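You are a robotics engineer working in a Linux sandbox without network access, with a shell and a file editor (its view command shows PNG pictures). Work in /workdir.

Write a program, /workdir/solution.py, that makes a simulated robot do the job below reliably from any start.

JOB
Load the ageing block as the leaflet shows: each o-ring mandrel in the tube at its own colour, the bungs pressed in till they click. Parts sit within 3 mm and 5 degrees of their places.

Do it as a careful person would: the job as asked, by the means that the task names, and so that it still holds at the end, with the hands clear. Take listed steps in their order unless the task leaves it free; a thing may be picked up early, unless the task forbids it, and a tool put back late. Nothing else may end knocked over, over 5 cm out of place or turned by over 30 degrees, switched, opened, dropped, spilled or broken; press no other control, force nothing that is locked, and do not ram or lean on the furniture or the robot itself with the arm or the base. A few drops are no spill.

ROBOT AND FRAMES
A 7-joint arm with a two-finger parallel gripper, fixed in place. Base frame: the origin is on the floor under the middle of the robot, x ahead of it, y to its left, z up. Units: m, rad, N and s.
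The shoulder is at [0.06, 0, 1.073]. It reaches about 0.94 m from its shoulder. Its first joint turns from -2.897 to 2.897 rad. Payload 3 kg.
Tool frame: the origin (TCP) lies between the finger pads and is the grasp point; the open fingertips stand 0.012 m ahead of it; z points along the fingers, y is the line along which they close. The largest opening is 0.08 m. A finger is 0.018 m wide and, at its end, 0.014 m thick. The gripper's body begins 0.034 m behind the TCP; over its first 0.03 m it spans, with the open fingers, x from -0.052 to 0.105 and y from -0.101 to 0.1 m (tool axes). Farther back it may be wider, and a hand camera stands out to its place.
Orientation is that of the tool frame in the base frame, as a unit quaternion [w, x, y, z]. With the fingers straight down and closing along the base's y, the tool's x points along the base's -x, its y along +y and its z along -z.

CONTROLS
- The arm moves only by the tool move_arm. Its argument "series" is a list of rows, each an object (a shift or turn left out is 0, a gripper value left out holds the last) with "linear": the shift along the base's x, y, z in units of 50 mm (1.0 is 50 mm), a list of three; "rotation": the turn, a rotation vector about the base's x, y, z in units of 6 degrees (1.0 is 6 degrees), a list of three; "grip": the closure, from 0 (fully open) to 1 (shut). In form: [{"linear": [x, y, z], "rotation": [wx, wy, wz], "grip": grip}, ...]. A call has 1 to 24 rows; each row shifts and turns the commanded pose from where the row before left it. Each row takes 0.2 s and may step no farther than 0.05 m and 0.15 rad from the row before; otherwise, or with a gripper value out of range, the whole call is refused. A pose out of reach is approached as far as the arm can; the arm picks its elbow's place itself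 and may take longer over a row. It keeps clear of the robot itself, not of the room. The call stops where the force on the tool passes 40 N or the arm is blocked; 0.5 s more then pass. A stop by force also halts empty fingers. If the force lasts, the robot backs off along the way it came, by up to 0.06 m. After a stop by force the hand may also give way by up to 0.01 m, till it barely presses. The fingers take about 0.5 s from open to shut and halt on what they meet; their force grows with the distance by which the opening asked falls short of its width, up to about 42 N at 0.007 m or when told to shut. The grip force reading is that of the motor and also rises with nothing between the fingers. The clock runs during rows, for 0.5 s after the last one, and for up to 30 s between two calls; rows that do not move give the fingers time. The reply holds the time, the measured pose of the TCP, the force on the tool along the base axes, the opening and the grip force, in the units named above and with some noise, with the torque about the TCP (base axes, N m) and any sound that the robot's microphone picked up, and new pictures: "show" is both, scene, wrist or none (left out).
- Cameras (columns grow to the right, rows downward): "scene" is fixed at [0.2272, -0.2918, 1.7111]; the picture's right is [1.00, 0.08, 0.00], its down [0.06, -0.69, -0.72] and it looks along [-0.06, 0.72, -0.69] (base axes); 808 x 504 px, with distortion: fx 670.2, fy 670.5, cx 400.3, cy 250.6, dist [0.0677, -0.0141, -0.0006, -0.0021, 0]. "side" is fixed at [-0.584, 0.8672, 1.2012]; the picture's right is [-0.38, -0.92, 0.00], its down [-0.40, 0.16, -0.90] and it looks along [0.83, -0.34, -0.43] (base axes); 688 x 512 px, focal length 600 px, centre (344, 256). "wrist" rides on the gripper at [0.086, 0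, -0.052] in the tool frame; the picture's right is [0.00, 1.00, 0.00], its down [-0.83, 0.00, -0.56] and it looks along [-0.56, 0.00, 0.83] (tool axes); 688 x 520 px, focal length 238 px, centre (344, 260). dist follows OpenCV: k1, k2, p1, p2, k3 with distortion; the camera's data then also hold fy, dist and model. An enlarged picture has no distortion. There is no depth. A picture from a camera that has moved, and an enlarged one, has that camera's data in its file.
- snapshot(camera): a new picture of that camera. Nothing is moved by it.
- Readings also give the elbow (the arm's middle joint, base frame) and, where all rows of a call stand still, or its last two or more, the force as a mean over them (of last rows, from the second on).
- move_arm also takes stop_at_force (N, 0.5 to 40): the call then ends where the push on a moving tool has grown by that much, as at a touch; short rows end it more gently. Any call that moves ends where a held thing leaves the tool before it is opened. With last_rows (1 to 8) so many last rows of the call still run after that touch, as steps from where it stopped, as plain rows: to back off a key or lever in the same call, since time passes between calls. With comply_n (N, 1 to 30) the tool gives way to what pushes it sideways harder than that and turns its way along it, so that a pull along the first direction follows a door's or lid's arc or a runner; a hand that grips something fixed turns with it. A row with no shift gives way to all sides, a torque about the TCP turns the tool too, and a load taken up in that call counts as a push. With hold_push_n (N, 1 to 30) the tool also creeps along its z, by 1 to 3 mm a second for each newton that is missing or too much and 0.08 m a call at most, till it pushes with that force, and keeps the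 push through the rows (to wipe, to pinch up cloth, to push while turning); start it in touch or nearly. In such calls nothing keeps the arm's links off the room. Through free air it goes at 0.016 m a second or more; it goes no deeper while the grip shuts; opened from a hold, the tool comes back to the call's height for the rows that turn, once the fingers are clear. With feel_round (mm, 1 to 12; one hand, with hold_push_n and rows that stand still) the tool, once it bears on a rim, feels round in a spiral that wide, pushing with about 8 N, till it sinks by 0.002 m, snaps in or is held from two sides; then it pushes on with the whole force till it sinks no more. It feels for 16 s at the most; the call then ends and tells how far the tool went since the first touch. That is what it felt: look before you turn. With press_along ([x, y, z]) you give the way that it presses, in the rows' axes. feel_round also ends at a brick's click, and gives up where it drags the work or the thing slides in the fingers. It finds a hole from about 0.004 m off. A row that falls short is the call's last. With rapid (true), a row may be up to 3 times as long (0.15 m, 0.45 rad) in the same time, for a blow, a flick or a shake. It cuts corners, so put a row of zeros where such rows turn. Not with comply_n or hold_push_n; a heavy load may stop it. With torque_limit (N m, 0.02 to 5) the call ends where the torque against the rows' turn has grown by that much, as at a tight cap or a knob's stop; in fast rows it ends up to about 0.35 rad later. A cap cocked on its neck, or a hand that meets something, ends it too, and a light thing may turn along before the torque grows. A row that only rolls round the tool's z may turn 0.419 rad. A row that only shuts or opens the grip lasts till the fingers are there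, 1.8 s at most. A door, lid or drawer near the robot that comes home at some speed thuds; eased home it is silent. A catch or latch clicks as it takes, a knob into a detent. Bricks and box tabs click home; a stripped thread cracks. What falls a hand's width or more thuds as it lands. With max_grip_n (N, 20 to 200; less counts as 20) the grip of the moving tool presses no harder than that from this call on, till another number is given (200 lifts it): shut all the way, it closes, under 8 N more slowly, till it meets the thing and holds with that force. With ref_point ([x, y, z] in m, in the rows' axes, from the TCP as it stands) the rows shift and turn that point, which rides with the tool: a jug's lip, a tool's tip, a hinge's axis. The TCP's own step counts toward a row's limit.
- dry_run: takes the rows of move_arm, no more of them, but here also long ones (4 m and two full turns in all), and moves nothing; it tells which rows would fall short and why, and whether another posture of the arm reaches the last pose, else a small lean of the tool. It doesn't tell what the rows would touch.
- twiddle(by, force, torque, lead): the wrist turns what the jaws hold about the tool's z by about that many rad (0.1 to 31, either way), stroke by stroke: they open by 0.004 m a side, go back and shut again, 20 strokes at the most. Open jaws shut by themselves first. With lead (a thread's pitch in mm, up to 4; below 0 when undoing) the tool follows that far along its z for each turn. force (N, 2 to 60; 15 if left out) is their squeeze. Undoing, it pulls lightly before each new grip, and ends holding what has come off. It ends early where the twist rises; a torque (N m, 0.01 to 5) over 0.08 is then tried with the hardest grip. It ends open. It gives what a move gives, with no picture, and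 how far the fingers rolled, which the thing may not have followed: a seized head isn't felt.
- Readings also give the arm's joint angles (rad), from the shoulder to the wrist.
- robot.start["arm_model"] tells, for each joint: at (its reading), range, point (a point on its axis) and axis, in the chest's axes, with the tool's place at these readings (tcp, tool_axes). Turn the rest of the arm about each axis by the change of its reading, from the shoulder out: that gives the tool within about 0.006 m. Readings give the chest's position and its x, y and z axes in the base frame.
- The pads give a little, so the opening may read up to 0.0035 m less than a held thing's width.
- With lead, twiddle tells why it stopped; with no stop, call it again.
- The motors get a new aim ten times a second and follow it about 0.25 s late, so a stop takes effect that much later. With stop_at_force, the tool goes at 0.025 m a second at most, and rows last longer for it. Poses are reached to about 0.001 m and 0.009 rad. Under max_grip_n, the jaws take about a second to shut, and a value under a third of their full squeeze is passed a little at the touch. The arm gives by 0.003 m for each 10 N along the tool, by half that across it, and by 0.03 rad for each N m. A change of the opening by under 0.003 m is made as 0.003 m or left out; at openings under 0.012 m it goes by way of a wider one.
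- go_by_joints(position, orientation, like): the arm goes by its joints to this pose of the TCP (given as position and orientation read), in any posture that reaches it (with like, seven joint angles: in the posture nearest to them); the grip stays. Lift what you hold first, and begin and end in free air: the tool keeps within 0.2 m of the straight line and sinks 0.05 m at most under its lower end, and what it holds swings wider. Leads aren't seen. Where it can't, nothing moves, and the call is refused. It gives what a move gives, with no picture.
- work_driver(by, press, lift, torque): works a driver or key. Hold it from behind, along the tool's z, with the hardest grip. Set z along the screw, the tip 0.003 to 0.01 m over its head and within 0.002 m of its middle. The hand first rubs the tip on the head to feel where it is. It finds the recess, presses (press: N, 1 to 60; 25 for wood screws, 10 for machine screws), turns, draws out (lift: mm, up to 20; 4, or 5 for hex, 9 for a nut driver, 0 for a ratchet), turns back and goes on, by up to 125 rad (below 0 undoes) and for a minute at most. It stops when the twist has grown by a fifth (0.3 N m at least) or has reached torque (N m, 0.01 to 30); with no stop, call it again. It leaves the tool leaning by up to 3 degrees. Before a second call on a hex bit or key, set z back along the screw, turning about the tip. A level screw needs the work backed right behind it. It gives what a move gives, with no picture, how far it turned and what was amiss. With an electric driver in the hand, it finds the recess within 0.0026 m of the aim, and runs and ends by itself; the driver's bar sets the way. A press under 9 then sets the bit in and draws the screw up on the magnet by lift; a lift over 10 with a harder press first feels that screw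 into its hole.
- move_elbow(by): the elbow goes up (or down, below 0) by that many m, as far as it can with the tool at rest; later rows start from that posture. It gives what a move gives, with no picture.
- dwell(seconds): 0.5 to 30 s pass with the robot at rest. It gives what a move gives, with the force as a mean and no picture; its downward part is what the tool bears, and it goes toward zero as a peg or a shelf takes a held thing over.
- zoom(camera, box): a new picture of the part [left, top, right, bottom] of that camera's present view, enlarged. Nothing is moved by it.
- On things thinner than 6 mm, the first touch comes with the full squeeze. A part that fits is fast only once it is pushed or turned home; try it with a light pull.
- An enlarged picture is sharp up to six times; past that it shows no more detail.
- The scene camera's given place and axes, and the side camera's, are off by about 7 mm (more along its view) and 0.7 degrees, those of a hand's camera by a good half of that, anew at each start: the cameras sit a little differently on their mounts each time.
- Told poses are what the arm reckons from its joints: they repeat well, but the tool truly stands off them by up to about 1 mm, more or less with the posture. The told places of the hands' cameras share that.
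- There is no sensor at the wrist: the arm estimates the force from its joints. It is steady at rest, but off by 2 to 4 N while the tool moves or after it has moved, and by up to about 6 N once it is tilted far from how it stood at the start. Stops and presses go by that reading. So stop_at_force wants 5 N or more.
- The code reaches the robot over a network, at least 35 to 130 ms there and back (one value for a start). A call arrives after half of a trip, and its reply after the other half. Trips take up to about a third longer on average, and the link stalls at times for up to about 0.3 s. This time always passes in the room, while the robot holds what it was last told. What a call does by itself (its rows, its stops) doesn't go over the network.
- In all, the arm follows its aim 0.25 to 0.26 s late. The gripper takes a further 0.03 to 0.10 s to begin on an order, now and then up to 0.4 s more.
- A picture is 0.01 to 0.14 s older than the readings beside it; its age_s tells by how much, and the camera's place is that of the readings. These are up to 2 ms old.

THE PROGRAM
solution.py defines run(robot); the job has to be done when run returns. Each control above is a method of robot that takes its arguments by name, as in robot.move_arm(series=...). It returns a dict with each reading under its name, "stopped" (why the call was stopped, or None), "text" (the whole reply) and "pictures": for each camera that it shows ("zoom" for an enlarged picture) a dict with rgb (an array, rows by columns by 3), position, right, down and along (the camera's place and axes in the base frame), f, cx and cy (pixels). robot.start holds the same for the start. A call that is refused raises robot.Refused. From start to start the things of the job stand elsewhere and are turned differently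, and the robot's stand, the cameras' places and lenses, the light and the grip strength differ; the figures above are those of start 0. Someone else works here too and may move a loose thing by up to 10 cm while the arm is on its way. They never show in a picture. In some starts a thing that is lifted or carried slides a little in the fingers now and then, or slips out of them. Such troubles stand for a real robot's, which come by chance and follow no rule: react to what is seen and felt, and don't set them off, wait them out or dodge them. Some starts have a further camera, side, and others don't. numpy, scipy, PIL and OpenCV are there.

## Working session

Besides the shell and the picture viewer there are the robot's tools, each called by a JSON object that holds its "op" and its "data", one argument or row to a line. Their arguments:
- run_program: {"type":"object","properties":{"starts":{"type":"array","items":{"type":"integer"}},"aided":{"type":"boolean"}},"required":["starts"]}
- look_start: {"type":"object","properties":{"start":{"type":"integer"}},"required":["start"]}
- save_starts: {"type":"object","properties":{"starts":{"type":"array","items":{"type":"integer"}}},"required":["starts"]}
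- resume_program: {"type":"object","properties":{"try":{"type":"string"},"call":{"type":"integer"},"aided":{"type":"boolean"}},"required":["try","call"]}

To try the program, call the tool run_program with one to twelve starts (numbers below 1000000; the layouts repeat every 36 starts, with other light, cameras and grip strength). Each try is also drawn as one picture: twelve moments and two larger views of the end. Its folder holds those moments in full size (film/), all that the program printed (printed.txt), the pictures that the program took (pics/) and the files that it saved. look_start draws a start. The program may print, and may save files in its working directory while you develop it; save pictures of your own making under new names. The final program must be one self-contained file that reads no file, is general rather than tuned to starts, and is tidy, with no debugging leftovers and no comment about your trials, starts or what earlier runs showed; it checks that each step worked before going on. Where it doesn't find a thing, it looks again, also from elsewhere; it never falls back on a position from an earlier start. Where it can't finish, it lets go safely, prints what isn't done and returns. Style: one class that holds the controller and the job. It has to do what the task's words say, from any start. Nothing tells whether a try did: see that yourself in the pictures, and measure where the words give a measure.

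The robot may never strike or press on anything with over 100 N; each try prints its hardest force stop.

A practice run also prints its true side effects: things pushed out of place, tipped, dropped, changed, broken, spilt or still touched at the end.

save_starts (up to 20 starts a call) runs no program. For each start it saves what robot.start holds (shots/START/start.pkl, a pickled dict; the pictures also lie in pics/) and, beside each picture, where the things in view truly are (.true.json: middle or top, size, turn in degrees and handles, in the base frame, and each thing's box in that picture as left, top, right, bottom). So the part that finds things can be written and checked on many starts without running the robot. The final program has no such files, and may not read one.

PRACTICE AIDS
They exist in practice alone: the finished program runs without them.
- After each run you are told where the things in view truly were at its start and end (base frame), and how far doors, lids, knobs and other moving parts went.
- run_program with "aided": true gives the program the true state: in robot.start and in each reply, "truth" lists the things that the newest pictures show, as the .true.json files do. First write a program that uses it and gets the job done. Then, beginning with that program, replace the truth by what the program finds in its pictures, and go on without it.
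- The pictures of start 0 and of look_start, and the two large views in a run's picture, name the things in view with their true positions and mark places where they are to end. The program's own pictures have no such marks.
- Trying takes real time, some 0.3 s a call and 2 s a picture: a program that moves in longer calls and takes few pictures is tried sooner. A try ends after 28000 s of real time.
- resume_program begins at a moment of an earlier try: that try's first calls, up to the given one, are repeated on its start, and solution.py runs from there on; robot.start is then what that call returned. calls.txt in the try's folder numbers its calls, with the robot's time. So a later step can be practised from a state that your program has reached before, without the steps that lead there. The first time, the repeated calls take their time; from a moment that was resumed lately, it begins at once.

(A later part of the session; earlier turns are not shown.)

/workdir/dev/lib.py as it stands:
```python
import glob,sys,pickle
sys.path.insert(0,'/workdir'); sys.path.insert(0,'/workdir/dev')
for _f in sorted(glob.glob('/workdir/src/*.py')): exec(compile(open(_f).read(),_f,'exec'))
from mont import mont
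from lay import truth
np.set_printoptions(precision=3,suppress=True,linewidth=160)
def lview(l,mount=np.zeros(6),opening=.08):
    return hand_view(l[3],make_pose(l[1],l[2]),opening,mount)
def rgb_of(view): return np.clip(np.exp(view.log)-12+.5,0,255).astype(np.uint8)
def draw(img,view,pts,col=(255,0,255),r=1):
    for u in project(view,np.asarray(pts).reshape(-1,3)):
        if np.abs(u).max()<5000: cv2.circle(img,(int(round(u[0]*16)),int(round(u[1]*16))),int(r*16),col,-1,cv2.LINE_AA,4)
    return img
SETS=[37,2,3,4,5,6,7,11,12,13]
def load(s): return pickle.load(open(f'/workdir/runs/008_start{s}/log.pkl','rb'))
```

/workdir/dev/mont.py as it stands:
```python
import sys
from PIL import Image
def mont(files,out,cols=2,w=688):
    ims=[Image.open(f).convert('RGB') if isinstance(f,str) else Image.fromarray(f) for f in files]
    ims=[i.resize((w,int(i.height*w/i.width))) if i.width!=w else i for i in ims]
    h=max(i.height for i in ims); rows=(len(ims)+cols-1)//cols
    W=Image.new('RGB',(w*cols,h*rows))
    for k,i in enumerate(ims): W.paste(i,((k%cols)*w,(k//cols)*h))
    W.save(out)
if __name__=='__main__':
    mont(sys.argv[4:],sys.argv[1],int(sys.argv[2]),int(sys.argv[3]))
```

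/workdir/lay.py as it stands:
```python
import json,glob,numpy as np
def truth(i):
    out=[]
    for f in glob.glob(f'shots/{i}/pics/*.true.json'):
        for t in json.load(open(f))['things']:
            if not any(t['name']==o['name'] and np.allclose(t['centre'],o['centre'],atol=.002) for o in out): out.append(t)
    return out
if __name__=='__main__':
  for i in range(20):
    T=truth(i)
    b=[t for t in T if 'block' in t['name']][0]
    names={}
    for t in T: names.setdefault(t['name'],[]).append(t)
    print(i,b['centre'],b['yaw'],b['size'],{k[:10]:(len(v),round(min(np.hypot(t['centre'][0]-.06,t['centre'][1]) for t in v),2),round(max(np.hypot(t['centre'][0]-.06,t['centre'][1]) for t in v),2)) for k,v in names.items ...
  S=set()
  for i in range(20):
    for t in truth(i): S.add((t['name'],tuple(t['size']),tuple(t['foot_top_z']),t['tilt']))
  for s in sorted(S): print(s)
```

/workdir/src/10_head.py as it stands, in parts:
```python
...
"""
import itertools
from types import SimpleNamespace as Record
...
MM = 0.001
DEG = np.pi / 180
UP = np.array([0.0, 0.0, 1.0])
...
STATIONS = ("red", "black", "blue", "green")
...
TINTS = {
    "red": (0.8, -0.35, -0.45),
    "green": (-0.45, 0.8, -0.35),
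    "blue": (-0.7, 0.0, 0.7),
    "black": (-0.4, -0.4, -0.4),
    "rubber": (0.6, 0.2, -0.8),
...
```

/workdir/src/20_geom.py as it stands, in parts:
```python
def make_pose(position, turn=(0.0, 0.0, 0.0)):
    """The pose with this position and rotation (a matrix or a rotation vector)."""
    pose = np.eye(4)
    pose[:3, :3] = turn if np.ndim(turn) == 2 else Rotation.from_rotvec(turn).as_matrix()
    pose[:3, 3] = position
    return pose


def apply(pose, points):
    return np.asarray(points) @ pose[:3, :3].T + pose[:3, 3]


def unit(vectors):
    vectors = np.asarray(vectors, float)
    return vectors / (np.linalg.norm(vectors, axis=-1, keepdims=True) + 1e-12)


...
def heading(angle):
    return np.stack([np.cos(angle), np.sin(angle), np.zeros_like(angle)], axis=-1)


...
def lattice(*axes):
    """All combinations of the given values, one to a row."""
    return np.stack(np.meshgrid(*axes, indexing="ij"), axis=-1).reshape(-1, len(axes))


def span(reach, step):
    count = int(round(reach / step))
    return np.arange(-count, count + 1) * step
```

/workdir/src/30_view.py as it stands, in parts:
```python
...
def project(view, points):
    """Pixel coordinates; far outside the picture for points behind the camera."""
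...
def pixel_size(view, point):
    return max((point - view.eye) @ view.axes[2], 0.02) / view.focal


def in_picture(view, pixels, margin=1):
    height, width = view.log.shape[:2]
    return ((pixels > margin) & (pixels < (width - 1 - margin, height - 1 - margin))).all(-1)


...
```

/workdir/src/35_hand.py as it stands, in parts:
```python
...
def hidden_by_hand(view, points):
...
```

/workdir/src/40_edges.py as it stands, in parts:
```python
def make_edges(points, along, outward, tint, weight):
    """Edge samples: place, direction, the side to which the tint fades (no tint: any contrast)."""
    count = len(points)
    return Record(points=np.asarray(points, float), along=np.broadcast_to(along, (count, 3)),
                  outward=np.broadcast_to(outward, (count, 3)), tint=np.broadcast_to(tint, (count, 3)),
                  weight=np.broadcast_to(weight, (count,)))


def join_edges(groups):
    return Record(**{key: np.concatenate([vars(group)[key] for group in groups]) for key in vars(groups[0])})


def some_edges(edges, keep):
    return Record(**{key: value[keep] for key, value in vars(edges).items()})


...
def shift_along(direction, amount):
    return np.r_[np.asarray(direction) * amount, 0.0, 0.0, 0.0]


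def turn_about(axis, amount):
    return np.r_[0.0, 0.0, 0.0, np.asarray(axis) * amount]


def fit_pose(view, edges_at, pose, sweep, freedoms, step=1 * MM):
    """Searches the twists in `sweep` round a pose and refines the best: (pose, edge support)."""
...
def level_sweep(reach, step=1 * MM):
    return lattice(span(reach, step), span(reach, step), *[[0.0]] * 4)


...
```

```bash
cd /workdir; cat > src/15_parts.py <<'E'
def o_ring(height):
    """Profile corners of one ring on a mandrel, and of the stem above it."""
    corners = [(9 + 2.4 * np.sin(angle), height - 2.4 * np.cos(angle), "own") for angle in np.arange(-1, 8) * 30 * DEG]
    return [(6.8, height - 1, "own"), *corners, (6.8, height + 1, "plain")]


# The parts are turned shapes. A profile runs from the foot to the top: radius and height in mm,
# and the material from there on ("own" is a mandrel's colour). Other measures are from the foot:
# where the fingers hold it, how wide it is there, and where its foot ends up, over the block's top.
KINDS = {
    "tube": Record(
        profile=[(0, 0, "glass"), (14, 0, "glass"), (15, 1.5, "glass"), (15, 73, "band"), (15, 79, "glass"),
                 (15, 85, "glass"), (0, 85, "glass")],
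        length=85 * MM, radius=15 * MM, hold=76 * MM, width=30 * MM, seat=-40 * MM),
    "mandrel": Record(
        profile=[(0, 0, "plain"), (11, 0, "plain"), (12, 1, "plain"), (12, 4.5, "plain"), (6.8, 4.5, "plain"),
                 *o_ring(14.5), *o_ring(26.5), *o_ring(38.5), (6.8, 48, "own"), (6.95, 48.2, "own"),
                 (6.95, 63, "own"), (6.05, 64, "own"), (0, 64, "own")],
        length=64 * MM, radius=12 * MM, hold=62 * MM, width=14 * MM, seat=-36 * MM),
    "bung": Record(
        profile=[(0, 0, "rubber"), (11, 0, "rubber"), (12.7, 6, "rubber"), (12.7, 12.5, "rubber"),
                 (16.5, 12.5, "rubber"), (16.5, 23, "rubber"), (15.6, 24, "rubber"), (5.65, 24, "rubber"),
                 (4.4, 20, "rubber"), (4.4, 5, "rubber"), (0, 5, "rubber")],
        length=24 * MM, radius=16.5 * MM, hold=19 * MM, width=33 * MM, seat=33 * MM),
    "pipe": Record(
        profile=[(0, 0, "plain"), (3.2, 0, "plain"), (4, 1.2, "plain"), (4, 17, "plain"), (7, 17, "plain"),
                 (7, 28, "plain"), (4, 28, "plain"), (4, 62, "plain"), (2.9, 62, "black"), (2.9, 50, "black"),
                 (0, 50, "black")],
        length=62 * MM, radius=7 * MM, hold=52 * MM, width=8 * MM, seat=40 * MM),
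}


E
cat > src/45_partfit.py <<'E'
def make_part(kind, pose, colour=None):
    """`station` is set once the part is in the block."""
    return Record(kind=kind, colour=colour, pose=pose, station=None)


def axis_point(part, height):
    return apply(part.pose, [0, 0, height])


def middle_of(part):
    return axis_point(part, KINDS[part.kind].length / 2)


def tilt_of(pose):
    return np.arccos(np.clip(pose[2, 2], -1, 1))


@functools.cache
def section(kind):
    """A part's cross-section as a mask, by height and radius in steps of 0.1 mm, slightly shrunk."""
    corners = np.array([corner[:2] for corner in KINDS[kind].profile]) * 10 + [0, 10]
    mask = cv2.fillPoly(np.zeros((900, 200), np.uint8), [np.round(corners).astype(np.int32)], 1)
    return cv2.erode(mask, np.ones((5, 5), np.uint8)).astype(bool)


def meets_part(kind, points, rays):
    """Which rays, from points in the part's frame, run into the part."""
    ways = points[:, None] + unit(rays)[:, None] * np.geomspace(0.6 * MM, 50 * MM, 40)[:, None]
    rows = np.clip(ways[..., 2] * 1e4 + 10.5, 0, 899).astype(int)
    columns = np.clip(np.hypot(ways[..., 0], ways[..., 1]) * 1e4 + 0.5, 0, 199).astype(int)
    return section(kind)[rows, columns].any(1)


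def part_edges(part, eye):
    """The edges of a part that show from an eye given in the part's frame."""
    profile = KINDS[part.kind].profile
    corners = np.array([corner[:2] for corner in profile]) * MM
    tints = [np.array(TINTS[part.colour if corner[2] == "own" else corner[2]]) for corner in profile]
    runs = unit(np.diff(corners, axis=0))
    distance, towards = np.hypot(*eye[:2]) + 1e-9, np.arctan2(eye[1], eye[0])
    grazing = corners[:-1, 0] * runs[:, 1] + (eye[2] - corners[:-1, 1]) * runs[:, 0]
    outlines, creases = [], []

    def swept(section_points, radial):
        return radial * section_points[..., :1] + UP * section_points[..., 1:]

    for index, run in enumerate(runs):
        length = np.linalg.norm(corners[index + 1] - corners[index])
        if abs(grazing[index]) < abs(run[1]) * distance and length > 2 * MM and run[1] > 0:
            shares = np.linspace(0.08, 0.92, int(length / (1.5 * MM)) + 1)[:, None]
            for side in (-1, 1):
                radial = heading(towards + side * np.arccos(grazing[index] / (run[1] * distance)))
                points = swept(corners[index] + shares * length * run, radial)
                outlines.append(make_edges(points, swept(run, radial), radial, unit(tints[index]), 1.0))
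        if index == 0:
            continue
        angles = np.linspace(-np.pi, np.pi, max(int(corners[index, 0] / (0.22 * MM)), 28), endpoint=False)
        radial = heading(towards + angles)
        points, along = swept(corners[index], radial), np.cross(UP, radial)
        before, after = (runs[i, 1] * distance * np.cos(angles) > grazing[i] for i in (index - 1, index))
        bend = runs[index - 1, 0] * run[1] - runs[index - 1, 1] * run[0]
        rim = make_edges(points, along, swept(run, radial), unit(tints[index - 1] - tints[index]), 1.0)
        if rim.tint.any() or bend > 0.6:
            creases.append(some_edges(rim, before & after))
        if rim.tint.any() and part.kind == "tube":
            creases.append(some_edges(make_edges(points, along, UP, np.zeros(3), 0.5), ~before & ~after))
        if bend > 0:
            for facing, outward, tint in ((before & ~after, runs[index - 1], tints[index - 1]),
                                          (after & ~before, -run, tints[index])):
                outlines.append(some_edges(make_edges(points, along, swept(outward, radial), unit(tint), 1.0), facing))
    outline = join_edges(outlines)
    outline.tint[meets_part(part.kind, outline.points, outline.points - eye)] = 0
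    edges = join_edges([outline] + creases)
    if part.kind == "tube":
        return edges
    return some_edges(edges, ~meets_part(part.kind, edges.points, eye - edges.points))


def visible_edges(view, part, pose, floor=0.0, squash=1.0):
    """A part's edges in a view, leaving out those under the height `floor` or behind the hand.

    `squash` is the share of its width that the fingers leave it.
    """
    across = pose[:3, :3].T @ view.tool[:3, 1]
    shape = np.eye(3) - (1 - squash) * np.outer(across, across)
    edges = part_edges(part, np.linalg.solve(shape, apply(np.linalg.inv(pose), view.eye)))
    edges.points, edges.along = edges.points @ shape, edges.along @ shape
    points = apply(pose, edges.points)
    return some_edges(edges, (points[:, 2] > floor) & in_picture(view, project(view, points), 4)
                      & ~hidden_by_hand(view, points))


def fit_standing(view, part, reach, floor=0.0, rise=0.3 * MM, lean=0.2 * DEG):
    """An upright part's pose near where it is believed to be; `rise` and `lean` are the doubts about it."""
    freedoms = np.array([*LEVEL_FREEDOMS, shift_along(UP, rise), turn_about([1, 0, 0], lean), turn_about([0, 1, 0], lean)])
    step = max(0.8 * MM, pixel_size(view, middle_of(part)) * 1.5)
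    return fit_pose(view, lambda pose: visible_edges(view, part, pose, floor), part.pose, level_sweep(reach, step),
                    freedoms, step)


def fit_held(view, part, grip, slide):
    """The pose of a part in the fingers, near the pose `grip` in the tool frame.

    The pads leave it free to slide in their plane, here by up to `slide`, and to swing in it.
    """
    x, y, z = view.tool[:3, :3].T
    squash = min(1.0, (view.opening + 1 * MM) / KINDS["bung"].width) if part.kind == "bung" else 1.0
    twists = np.array([shift_along(x, 1.0), shift_along(z, 1.0), turn_about(y, 1.0)])
    swing = span(slide * 2 * DEG / MM, 2 * MM / KINDS[part.kind].length)
    sweep = lattice(span(slide, 1 * MM), span(slide, 1 * MM), swing) @ twists
    freedoms = np.array([*twists * [[2 * MM], [2 * MM], [3 * DEG]], shift_along(y, 0.5 * MM), turn_about(x, 0.3 * DEG)])
    return fit_pose(view, lambda pose: visible_edges(view, part, pose, squash=squash), view.tool @ grip, sweep, freedoms)


E
sed -i 's/^import itertools/import functools\nimport itertools/' src/10_head.py
cat >> dev/lib.py <<'E'
def kind_of(t): return {'ageing tube':'tube','o-ring mandrel':'mandrel','vent pipe':'pipe','bored bung':'bung'}.get(t['name'])
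def truth_parts(T):
    out=[];k=0
    for t in T:
        if not kind_of(t): continue
        p=make_part(kind_of(t),make_pose([*t['centre'][:2],t['foot_top_z'][0]]))
        if p.kind=='mandrel': p.colour=STATIONS[k]; k+=1
        out.append(p)
    return out
def overlay(view,part,pose,**k):
    img=rgb_of(view); e=visible_edges(view,part,pose,**k); P=apply(pose,e.points); t=e.tint.any(1)
    draw(img,view,P[t],(255,0,255),1.3); draw(img,view,P[~t],(255,255,0),1.3); return img
E
cat > dev/t8.py <<'E'
exec(open('/workdir/dev/lib.py').read())
import time
cal=pickle.load(open('dev/cal.pkl','rb')); ims=[]
for s in SETS:
    L=load(s); m,B=cal[s]; out=f'{s:2d}'
    for l in L:
        if l[0][0]!='hover': continue
        t=l[0][1]; p=truth_parts([t])[0]; p.pose[2,3]+=B[2,3]-.785; true=p.pose.copy(); p.pose[:2,3]+=[.002,-.003]
        v=lview(l,m); t0=time.time(); fl=p.pose[2,3]+(.018 if p.kind=='pipe' or t['foot_top_z'][0]>.731 else -.01)
        P,sup=fit_standing(v,p,.006,floor=fl,rise=.001)
        out+=f' {p.kind[0]} {sup:.2f} {((P-true)[:3,3]*1e3).round(1)}'
        if s in(37,5): ims.append(overlay(v,p,P,floor=fl))
    print(out,round(time.time()-t0,2))
L=pickle.load(open('runs/006_start0/log.pkl','rb'))
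m=np.load('dev/x0.npy')[:6]; m[0]=.0009; m[2]=-.0052
for tag,kind,Lg,w in (('tube','tube',.077,.0296),('mand','mandrel',.061,.013),('bung','bung',.0195,.0263),('pipe','pipe',.053,.0077)):
    for l in L:
        if l[0] in [tag+x for x in('_shut','_up','_over','_near')] and l[3]['f']>300:
            v=lview(l,m,.032 if l[0]=='bung_near' else w); p=make_part(kind,None,'blue'); g=make_pose([0,0,Lg],[np.pi,0,0]); t0=time.time()
            P,sup=fit_held(v,p,g,.006); G=np.linalg.inv(v.tool)@P
            print(l[0],round(sup,2),'foot',(G[:3,3]*1e3).round(1),'top',(apply(G,[0,0,KINDS[kind].length])*1e3).round(1),round(time.time()-t0,2))
            if l[0][-4:] in('over',) or l[0] in('tube_up','pipe_up'): ims.append(overlay(v,p,P,squash=min(1,(v.opening+.001)/.033) if kind=='bung' else 1))
mont(ims,'pics/a.png',4,460)
E
python3 dev/t8.py
```

```text
37 t 0.42 [-0.5 -0.5 -0.1] t 0.41 [-0.6 -1.  -0.1] m 0.79 [-0.6  0.3 -0.2] p 0.84 [-0.3 -0.4 -0.1] b 0.93 [-0.8 -0.2  0.1] 0.06
 2 t 0.53 [ 0.2  0.  -0.2] t 0.48 [ 0.8 -0.6 -0. ] m 0.79 [ 0.6 -0.1  0.1] p 0.86 [ 0.4 -0.2 -0.1] b 0.92 [ 0.1  0.8 -0.5] 0.05
 3 t 0.42 [0.5 0.5 0. ] t 0.51 [ 0.5  0.5 -0.2] m 0.78 [ 1.3  0.  -0.1] p 0.84 [ 1.5  0.2 -0. ] b 0.92 [ 0.5  0.5 -0.4] 0.05
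 4 t 0.50 [-0.5  0.3 -0.1] t 0.44 [ 0.4  0.6 -0.1] m 0.77 [ 0.3 -0.6 -0.1] p 0.86 [-0.1 -0.3 -0. ] b 0.92 [ 0.   0.3 -0.2] 0.05
 5 t 0.51 [-0.1  0.3 -0.1] t 0.49 [-0.3  0.3 -0. ] m 0.79 [-0.6 -0.2 -0.2] p 0.84 [ 0.2  0.  -0.2] b 0.92 [-0.  -0.1 -0.1] 0.05
 6 t 0.53 [-0.9  0.7 -0.2] t 0.50 [-0.8  0.2 -0.1] m 0.78 [-1.   1.  -0.1] p 0.90 [ 0.1  0.8 -0. ] b 0.93 [-0.4  1.1 -0.2] 0.05
 7 t 0.52 [-0.6 -0.4 -0. ] t 0.46 [ 0.  -0.4 -0. ] m 0.79 [-0.3  0.2 -0.1] p 0.86 [ 0.4  0.2 -0.1] b 0.91 [-0.2  0.4 -0.2] 0.05
11 t 0.61 [ 0.6  0.5 -0.1] t 0.56 [ 0.8  0.1 -0.2] m 0.78 [ 0.6  0.6 -0.1] p 0.90 [ 1.  0. -0.] b 0.93 [ 0.5  0.1 -0.4] 0.05
12 t 0.52 [ 0.1 -0.   0.1] t 0.49 [-0.6 -0.2 -0.1] m 0.77 [-0.2  0.2  0. ] p 0.85 [ 0.3  0.6 -0. ] b 0.92 [-0.2  0.6 -0.2] 0.04
13 t 0.45 [-0.1  0.2 -0. ] t 0.37 [ 0.6 -0.2 -0. ] m 0.76 [ 0.8 -0.6 -0.1] p 0.86 [ 1.3 -0.7 -0. ] b 0.92 [ 0.2  0.3 -0.3] 0.04
tube_shut 0.44 foot [ 0.3  0.1 76.1] top [ 1.   0.1 -8.9] 0.08
tube_up 0.53 foot [-0.1  0.1 76.5] top [ 0.2  0.1 -8.5] 0.08
tube_over 0.53 foot [ 0.3  0.1 76.1] top [ 0.7  0.1 -8.9] 0.08
tube_near 0.45 foot [-0.6  0.2 76.5] top [ 0.   0.2 -8.5] 0.07
mand_shut 0.68 foot [-1.1 -0.2 61.2] top [-1.8 -0.2 -2.8] 0.09
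mand_up 0.73 foot [-0.7 -0.3 60.1] top [-0.4 -0.3 -3.9] 0.09
mand_over 0.68 foot [-1.  -0.  60.9] top [-1.  -0.  -3.1] 0.09
mand_near 0.74 foot [-0.4 -0.1 61.2] top [-1.8 -0.1 -2.8] 0.09
bung_shut 0.69 foot [-0.3  0.1 20. ] top [-0.4  0.1 -4. ] 0.07
bung_up 0.76 foot [-0.4  0.2 20. ] top [-0.4  0.2 -4. ] 0.07
bung_over 0.72 foot [-0.3  0.2 20. ] top [-0.4  0.2 -4. ] 0.06
bung_near 0.68 foot [-0.5  0.2 19.4] top [ 0.   0.2 -4.6] 0.07
pipe_shut 0.57 foot [-1.6  0.1 53.1] top [-1.7  0.1 -8.9] 0.07
pipe_up 0.84 foot [-1.6  0.  55.1] top [-4.7  0.  -6.9] 0.07
pipe_over 0.77 foot [ 0.2  0.1 52. ] top [  0.5   0.1 -10. ] 0.06
pipe_near 0.64 foot [-1.1  0.2 50.8] top [  2.1   0.2 -11.1] 0.06
```

View /workdir/pics/a.png

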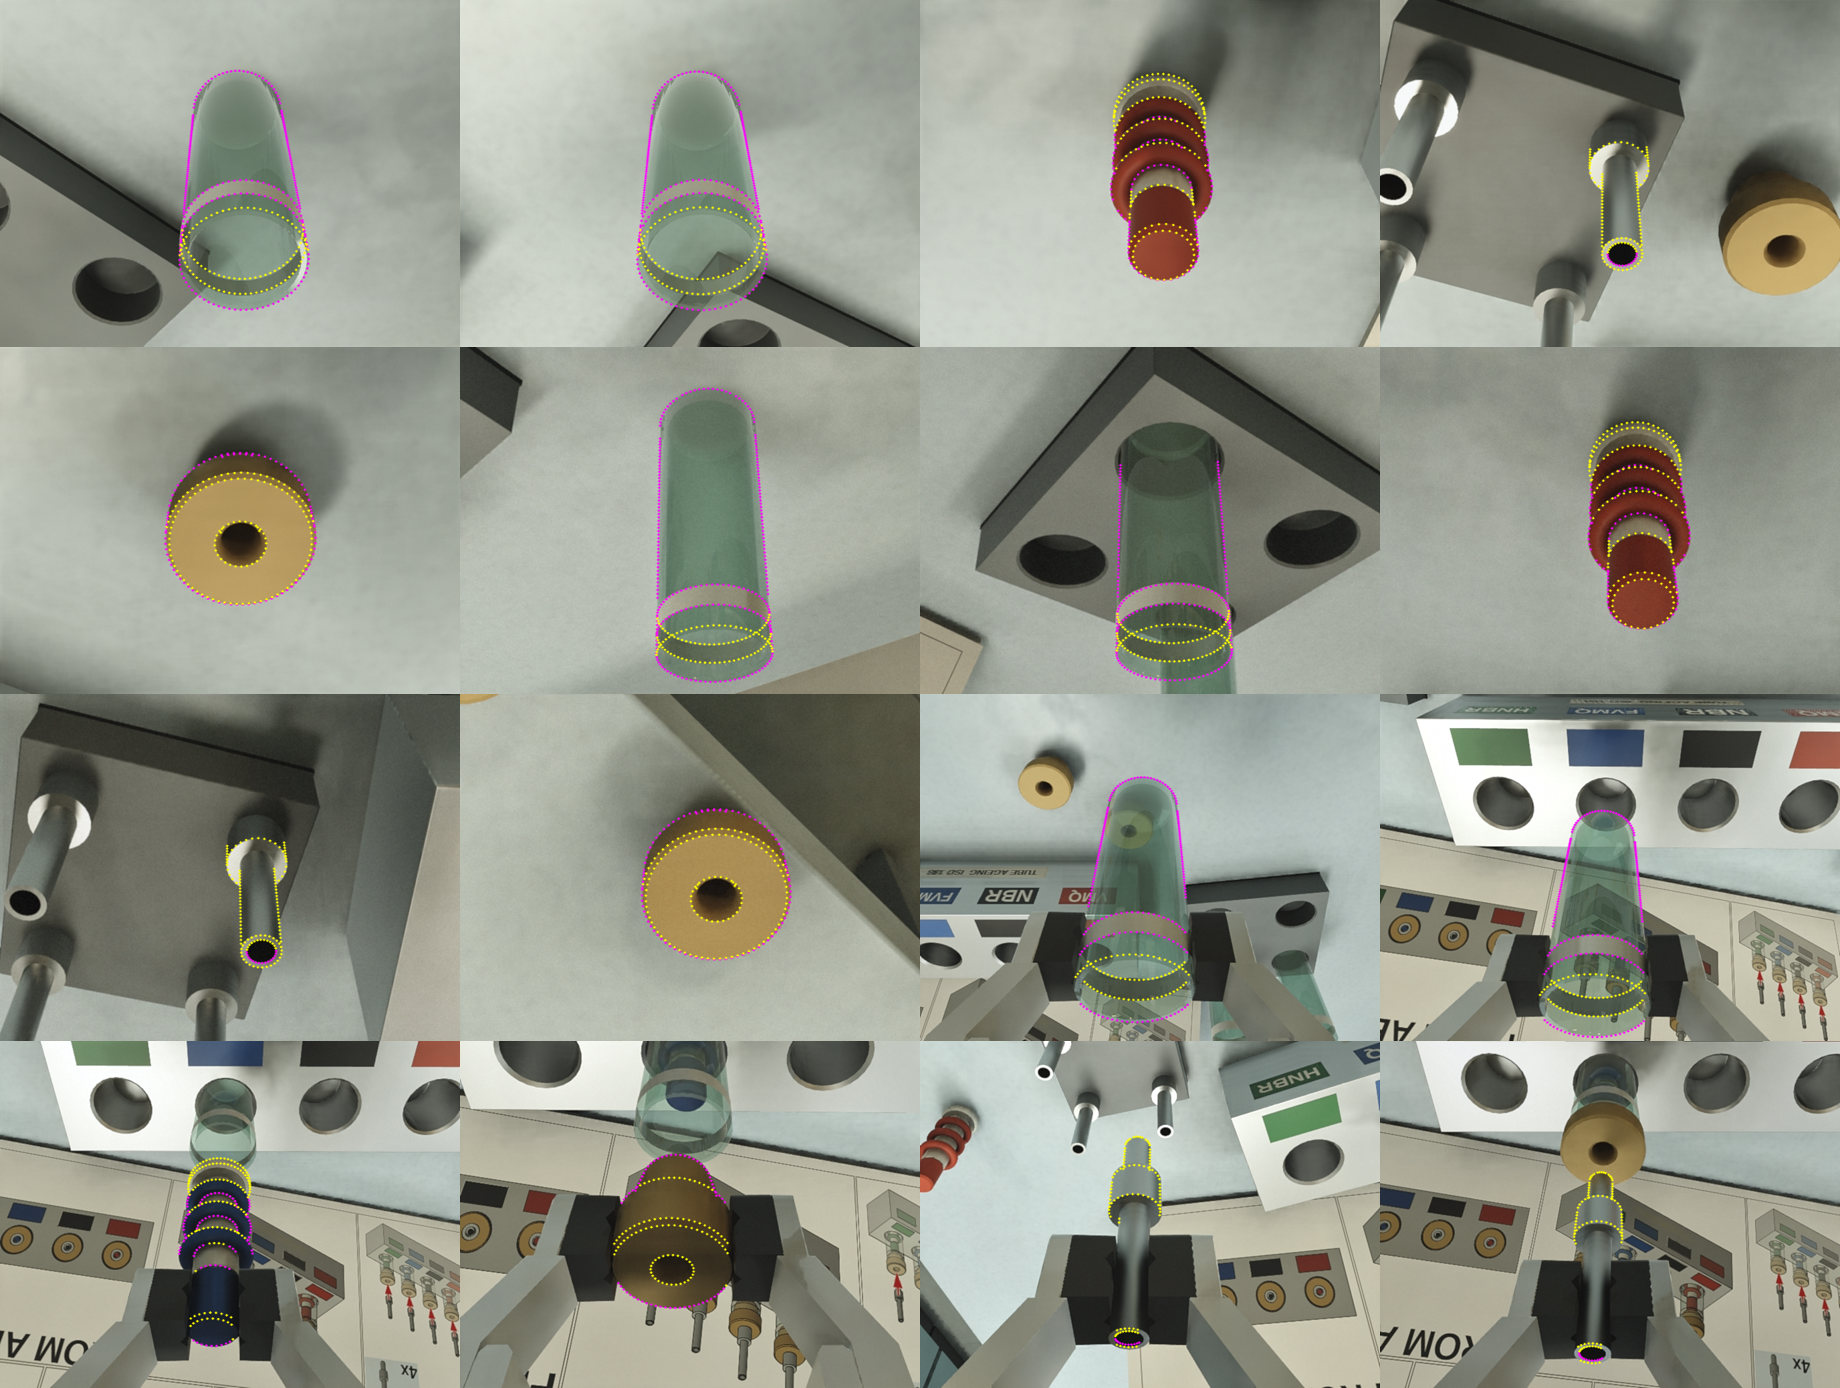

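```bash
cd /workdir && ls && ls src dev runs && wc -l src/*.py
```

```text
dev
lay.py
pics
runs
shots
solution.py
src
start0
dev:
ba.py
base.py
cal.pkl
lib.py
mont.py
prof.py
t1.py
t2.py
t3.py
t4.py
t5.py
t6.py
t7.py
t8.py
x0.npy

runs:
002_start1
003_start0
004_start0
005_start0
006_start0
007_start0
008_start11
008_start12
008_start13
008_start2
008_start3
008_start37
008_start4
008_start5
008_start6
008_start7

src:
10_head.py
15_parts.py
20_geom.py
30_view.py
35_hand.py
40_edges.py
45_partfit.py
   50 src/10_head.py
   32 src/15_parts.py
   47 src/20_geom.py
   92 src/30_view.py
   50 src/35_hand.py
  199 src/40_edges.py
  114 src/45_partfit.py
  584 total
```

```bash
cd /workdir && cat src/10_head.py src/15_parts.py src/20_geom.py src/30_view.py src/35_hand.py
```

```text
"""Loads the tube ageing block: tubes, mandrels by colour, bungs, vent pipes.

Everything is located with the hand camera, which is first calibrated on the block.
Parts are found by their colours and measured by fitting their outlines to edges.
Grasps and paths are chosen against a model of the hand and of what stands on the bench.
A pose is a 4 x 4 matrix; a part's frame has its origin in the foot and z along its axis.
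"""
import functools
import itertools
from types import SimpleNamespace as Record

import cv2
import numpy as np
from scipy.optimize import least_squares
from scipy.spatial.transform import Rotation

MM = 0.001
DEG = np.pi / 180
UP = np.array([0.0, 0.0, 1.0])

# The robot.
SHOULDER = np.array([0.06, 0.0, 1.073])
CAMERA_MOUNT = np.array([0.086, 0.0, -0.052])
FULL_OPENING = 80 * MM
FINGERTIP = 12 * MM
USUAL_BENCH_HEIGHT = 0.73

# The block; its frame lies in the middle of its top, with x along the stations.
STATIONS = ("red", "black", "blue", "green")
BLOCK_SIZE = np.array([240, 75, 55]) * MM
STATION_X = (np.arange(4) - 1.5) * 57.2 * MM
HOLE_Y, HOLE_RADIUS, HOLE_DEPTH = 9 * MM, 16.8 * MM, 40 * MM
PATCH_Y, PATCH_SIZE = -23.5 * MM, np.array([38, 19]) * MM

# The leaflet's face: width, length up the slope, lean from the vertical.
LEAFLET_WIDTH, LEAFLET_LENGTH, LEAFLET_LEAN = 0.425, 0.303, 30 * DEG

# Which way each material's logarithmic RGB differs from a neutral grey.
TINTS = {
    "red": (0.8, -0.35, -0.45),
    "green": (-0.45, 0.8, -0.35),
    "blue": (-0.7, 0.0, 0.7),
    "black": (-0.4, -0.4, -0.4),
    "rubber": (0.6, 0.2, -0.8),
    "glass": (-0.8, 0.55, 0.25),
    "band": (0.5, 0.0, -0.5),
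    "plain": (0.0, 0.0, 0.0),
}


def o_ring(height):
    """Profile corners of one ring on a mandrel, and of the stem above it."""
    corners = [(9 + 2.4 * np.sin(angle), height - 2.4 * np.cos(angle), "own") for angle in np.arange(-1, 8) * 30 * DEG]
    return [(6.8, height - 1, "own"), *corners, (6.8, height + 1, "plain")]


# The parts are turned shapes. A profile runs from the foot to the top: radius and height in mm,
# and the material from there on ("own" is a mandrel's colour). Other measures are from the foot:
# where the fingers hold it, how wide it is there, and where its foot ends up, over the block's top.
KINDS = {
    "tube": Record(
        profile=[(0, 0, "glass"), (14, 0, "glass"), (15, 1.5, "glass"), (15, 73, "band"), (15, 79, "glass"),
                 (15, 85, "glass"), (0, 85, "glass")],
        length=85 * MM, radius=15 * MM, hold=76 * MM, width=30 * MM, seat=-40 * MM),
    "mandrel": Record(
        profile=[(0, 0, "plain"), (11, 0, "plain"), (12, 1, "plain"), (12, 4.5, "plain"), (6.8, 4.5, "plain"),
                 *o_ring(14.5), *o_ring(26.5), *o_ring(38.5), (6.8, 48, "own"), (6.95, 48.2, "own"),
                 (6.95, 63, "own"), (6.05, 64, "own"), (0, 64, "own")],
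        length=64 * MM, radius=12 * MM, hold=62 * MM, width=14 * MM, seat=-36 * MM),
    "bung": Record(
        profile=[(0, 0, "rubber"), (11, 0, "rubber"), (12.7, 6, "rubber"), (12.7, 12.5, "rubber"),
                 (16.5, 12.5, "rubber"), (16.5, 23, "rubber"), (15.6, 24, "rubber"), (5.65, 24, "rubber"),
                 (4.4, 20, "rubber"), (4.4, 5, "rubber"), (0, 5, "rubber")],
        length=24 * MM, radius=16.5 * MM, hold=19 * MM, width=33 * MM, seat=33 * MM),
    "pipe": Record(
        profile=[(0, 0, "plain"), (3.2, 0, "plain"), (4, 1.2, "plain"), (4, 17, "plain"), (7, 17, "plain"),
                 (7, 28, "plain"), (4, 28, "plain"), (4, 62, "plain"), (2.9, 62, "black"), (2.9, 50, "black"),
                 (0, 50, "black")],
        length=62 * MM, radius=7 * MM, hold=52 * MM, width=8 * MM, seat=40 * MM),
}


def make_pose(position, turn=(0.0, 0.0, 0.0)):
    """The pose with this position and rotation (a matrix or a rotation vector)."""
    pose = np.eye(4)
    pose[:3, :3] = turn if np.ndim(turn) == 2 else Rotation.from_rotvec(turn).as_matrix()
    pose[:3, 3] = position
    return pose


def apply(pose, points):
    return np.asarray(points) @ pose[:3, :3].T + pose[:3, 3]


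def unit(vectors):
    vectors = np.asarray(vectors, float)
    return vectors / (np.linalg.norm(vectors, axis=-1, keepdims=True) + 1e-12)


def wrap(angle):
    return (angle + np.pi) % (2 * np.pi) - np.pi


def heading(angle):
    return np.stack([np.cos(angle), np.sin(angle), np.zeros_like(angle)], axis=-1)


def bearing(point):
    """The direction in which a point lies from the shoulder."""
    return np.arctan2(point[1] - SHOULDER[1], point[0] - SHOULDER[0])


def tool_axes(yaw, lean=0.0):
    """Fingers down and the camera towards yaw; a lean tips the fingers away from the camera."""
    x = heading(yaw)
    upright = np.column_stack([x, np.cross(-UP, x), -UP])
    return upright @ Rotation.from_rotvec([0, -lean, 0]).as_matrix()


def lattice(*axes):
    """All combinations of the given values, one to a row."""
    return np.stack(np.meshgrid(*axes, indexing="ij"), axis=-1).reshape(-1, len(axes))


def span(reach, step):
    count = int(round(reach / step))
    return np.arange(-count, count + 1) * step


def make_view(picture):
    """A picture with its camera; `log` holds the logarithm of its colours."""
    return Record(
        log=np.log(picture["rgb"].astype(np.float32) + 12),
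        eye=np.array(picture["position"], float),
        axes=np.array([picture["right"], picture["down"], picture["along"]], float),
        focal=picture["f"],
        centre=np.array([picture["cx"], picture["cy"]]) - 0.5,
        radial=np.array(picture.get("dist", (0.0, 0.0)))[:2],
        tool=None,
        slopes={},
    )


def project(view, points):
    """Pixel coordinates; far outside the picture for points behind the camera."""
    local = (points - view.eye) @ view.axes.T
    flat = local[..., :2] / np.maximum(local[..., 2:], 1e-3)
    if view.radial.any():
        r2 = np.minimum((flat**2).sum(-1, keepdims=True), 1.0)
        flat = flat * (1 + view.radial[0] * r2 + view.radial[1] * r2**2)
    return np.where(local[..., 2:] > 1e-3, flat * view.focal + view.centre, -1e4)


def pixel_size(view, point):
    return max((point - view.eye) @ view.axes[2], 0.02) / view.focal


def in_picture(view, pixels, margin=1):
    height, width = view.log.shape[:2]
    return ((pixels > margin) & (pixels < (width - 1 - margin, height - 1 - margin))).all(-1)


def sample(image, pixels):
    """The image's values at pixels of any shape; zero outside it."""
    flat = np.clip(pixels.reshape(-1, 2), -1e4, 1e4).astype(np.float32)
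    padded = np.resize(flat, (len(flat) // 1024 + 1, 1024, 2))
    values = cv2.remap(image, padded, None, cv2.INTER_LINEAR)
    return values.reshape(-1, *image.shape[2:])[: len(flat)].reshape(*pixels.shape[:-1], *image.shape[2:])


def ramp(value, low, high):
    return np.clip((value - low) / (high - low), 0, 1)


def peaks(score, floor, distance):
    """Indices of a map's local maxima over the floor, best first."""
    size = 2 * distance + 1
    tops = cv2.dilate(score.astype(np.float32), np.ones((size, size), np.uint8))
    found = np.argwhere((score.astype(np.float32) >= tops) & (score > floor))
    kept = []
    for index in found[np.argsort(-score[tuple(found.T)])]:
        if all(np.abs(index - other).max() > distance for other in kept):
            kept.append(index)
    return kept


def block_likeness(view, poses):
    """How well the four patches stand out, each in its colour, from a pale top at each pose."""
    inside = lattice([-11 * MM, 0, 11 * MM], [-3 * MM, 3 * MM], [0.0])
    beside = lattice([-27.5 * MM, 27.5 * MM], [-3 * MM, 3 * MM], [0.0])
    patches = lattice(STATION_X, [PATCH_Y], [0.0])[:, None] + np.vstack([inside, beside])
    points = np.einsum("nij,ksj->nksi", poses[:, :3, :3], patches) + poses[:, None, None, :3, 3]
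    pixels = project(view, points)
    colours = sample(view.log, pixels)
    step = colours[:, :, : len(inside)] - colours[:, :, len(inside):].mean(2, keepdims=True)
    tinted = (step * np.array([TINTS[name] for name in STATIONS])[:, None]).sum(-1)
    likeness = ramp(tinted, 0.05, 0.45) * ramp(-step.mean(-1), 0.1, 0.4)
    return (likeness.mean(2) * in_picture(view, pixels).all(2)).prod(1) ** 0.25


def spot_block(view, height):
    """The likeliest pose of the block's top in one picture, and its likeness."""
    xs = ys = span(1.0, 5 * MM)
    cells = lattice(xs, ys, [height])
    blueness = sample(view.log, project(view, cells)) @ TINTS["blue"]
    blueness = cv2.blur(blueness.reshape(len(xs), len(ys)).astype(np.float32), (3, 3))
    blueness -= cv2.blur(blueness, (15, 15))
    spots = [np.array([xs[i], ys[j], height]) for i, j in peaks(blueness, 0.1, 3)[:40]]
    blue_patch = make_pose([-STATION_X[STATIONS.index("blue")], -PATCH_Y, 0])
    turns = np.array([make_pose([0, 0, 0], UP * yaw) @ blue_patch for yaw in np.arange(0, 360, 2) * DEG])
    best = (0.0, None)
    for spot in spots:
        poses = np.concatenate([make_pose(spot + shift) @ turns for shift in lattice(*[span(4 * MM, 4 * MM)] * 2, [0])])
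        likeness = block_likeness(view, poses)
        if likeness.max() > best[0]:
            best = (likeness.max(), poses[likeness >= 0.98 * likeness.max()].mean(0))
    if best[1] is None:
        return best
    return best[0], make_pose(best[1][:3, 3], UP * np.arctan2(best[1][1, 0], best[1][0, 0]))


def hand_boxes(opening):
    """The hand as boxes in the tool frame: their low and high corners. The fingers come last."""
    gap = opening / 2 / MM
    boxes = np.array([
        [(-22, -102, -75), (22, 102, -34)],
        [(-33, -102, -122), (33, 102, -75)],
        [(-53, -18, -88), (-22, 18, -41)],
        [(71, -16, -88), (111, 16, -46)],
        [(22, -8, -102), (75, 8, -68)],
        [(-80, -85, -260), (80, 85, -104)],
        [(-11, gap, -34), (11, gap + 27, -14)],
        [(-11, -gap - 27, -34), (11, -gap, -14)],
        [(-10, gap, -14), (10, gap + 19, -5)],
        [(-10, -gap - 19, -14), (10, -gap, -5)],
        [(-9, gap, -5), (9, gap + 14, 12)],
        [(-9, -gap - 14, -5), (9, -gap, 12)],
    ]) * MM
    return boxes[:, 0], boxes[:, 1]


def hand_view(picture, tool, opening, mount):
    """A view of the hand camera, placed by the tool's pose and the calibrated mount."""
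    view = make_view(picture)
    view.tool, view.opening, view.told_axes = tool, opening, view.axes
    aim_view(view, mount)
    return view


def aim_view(view, mount):
    view.eye = apply(view.tool, CAMERA_MOUNT + mount[:3])
    view.axes = Rotation.from_rotvec(mount[3:]).as_matrix() @ view.told_axes


def behind_boxes(eye, points, low, high):
    """Which points have one of the boxes between them and the eye."""
    rays = (points - eye)[..., None, :]
    rays = np.where(np.abs(rays) < 1e-9, 1e-9, rays)
    first, second = (low - eye) / rays, (high - eye) / rays
    enter, leave = np.minimum(first, second).max(-1), np.maximum(first, second).min(-1)
    return ((enter < leave) & (enter > 0) & (enter < 1)).any(-1)


def hidden_by_hand(view, points):
    if view.tool is None:
        return np.zeros(points.shape[:-1], bool)
    low, high = (corners[[0, 6, 7, 8, 9, 10, 11]] for corners in hand_boxes(view.opening))
    to_tool = np.linalg.inv(view.tool)
    return behind_boxes(apply(to_tool, view.eye), apply(to_tool, points), low - 1 * MM, high + 1 * MM)
```

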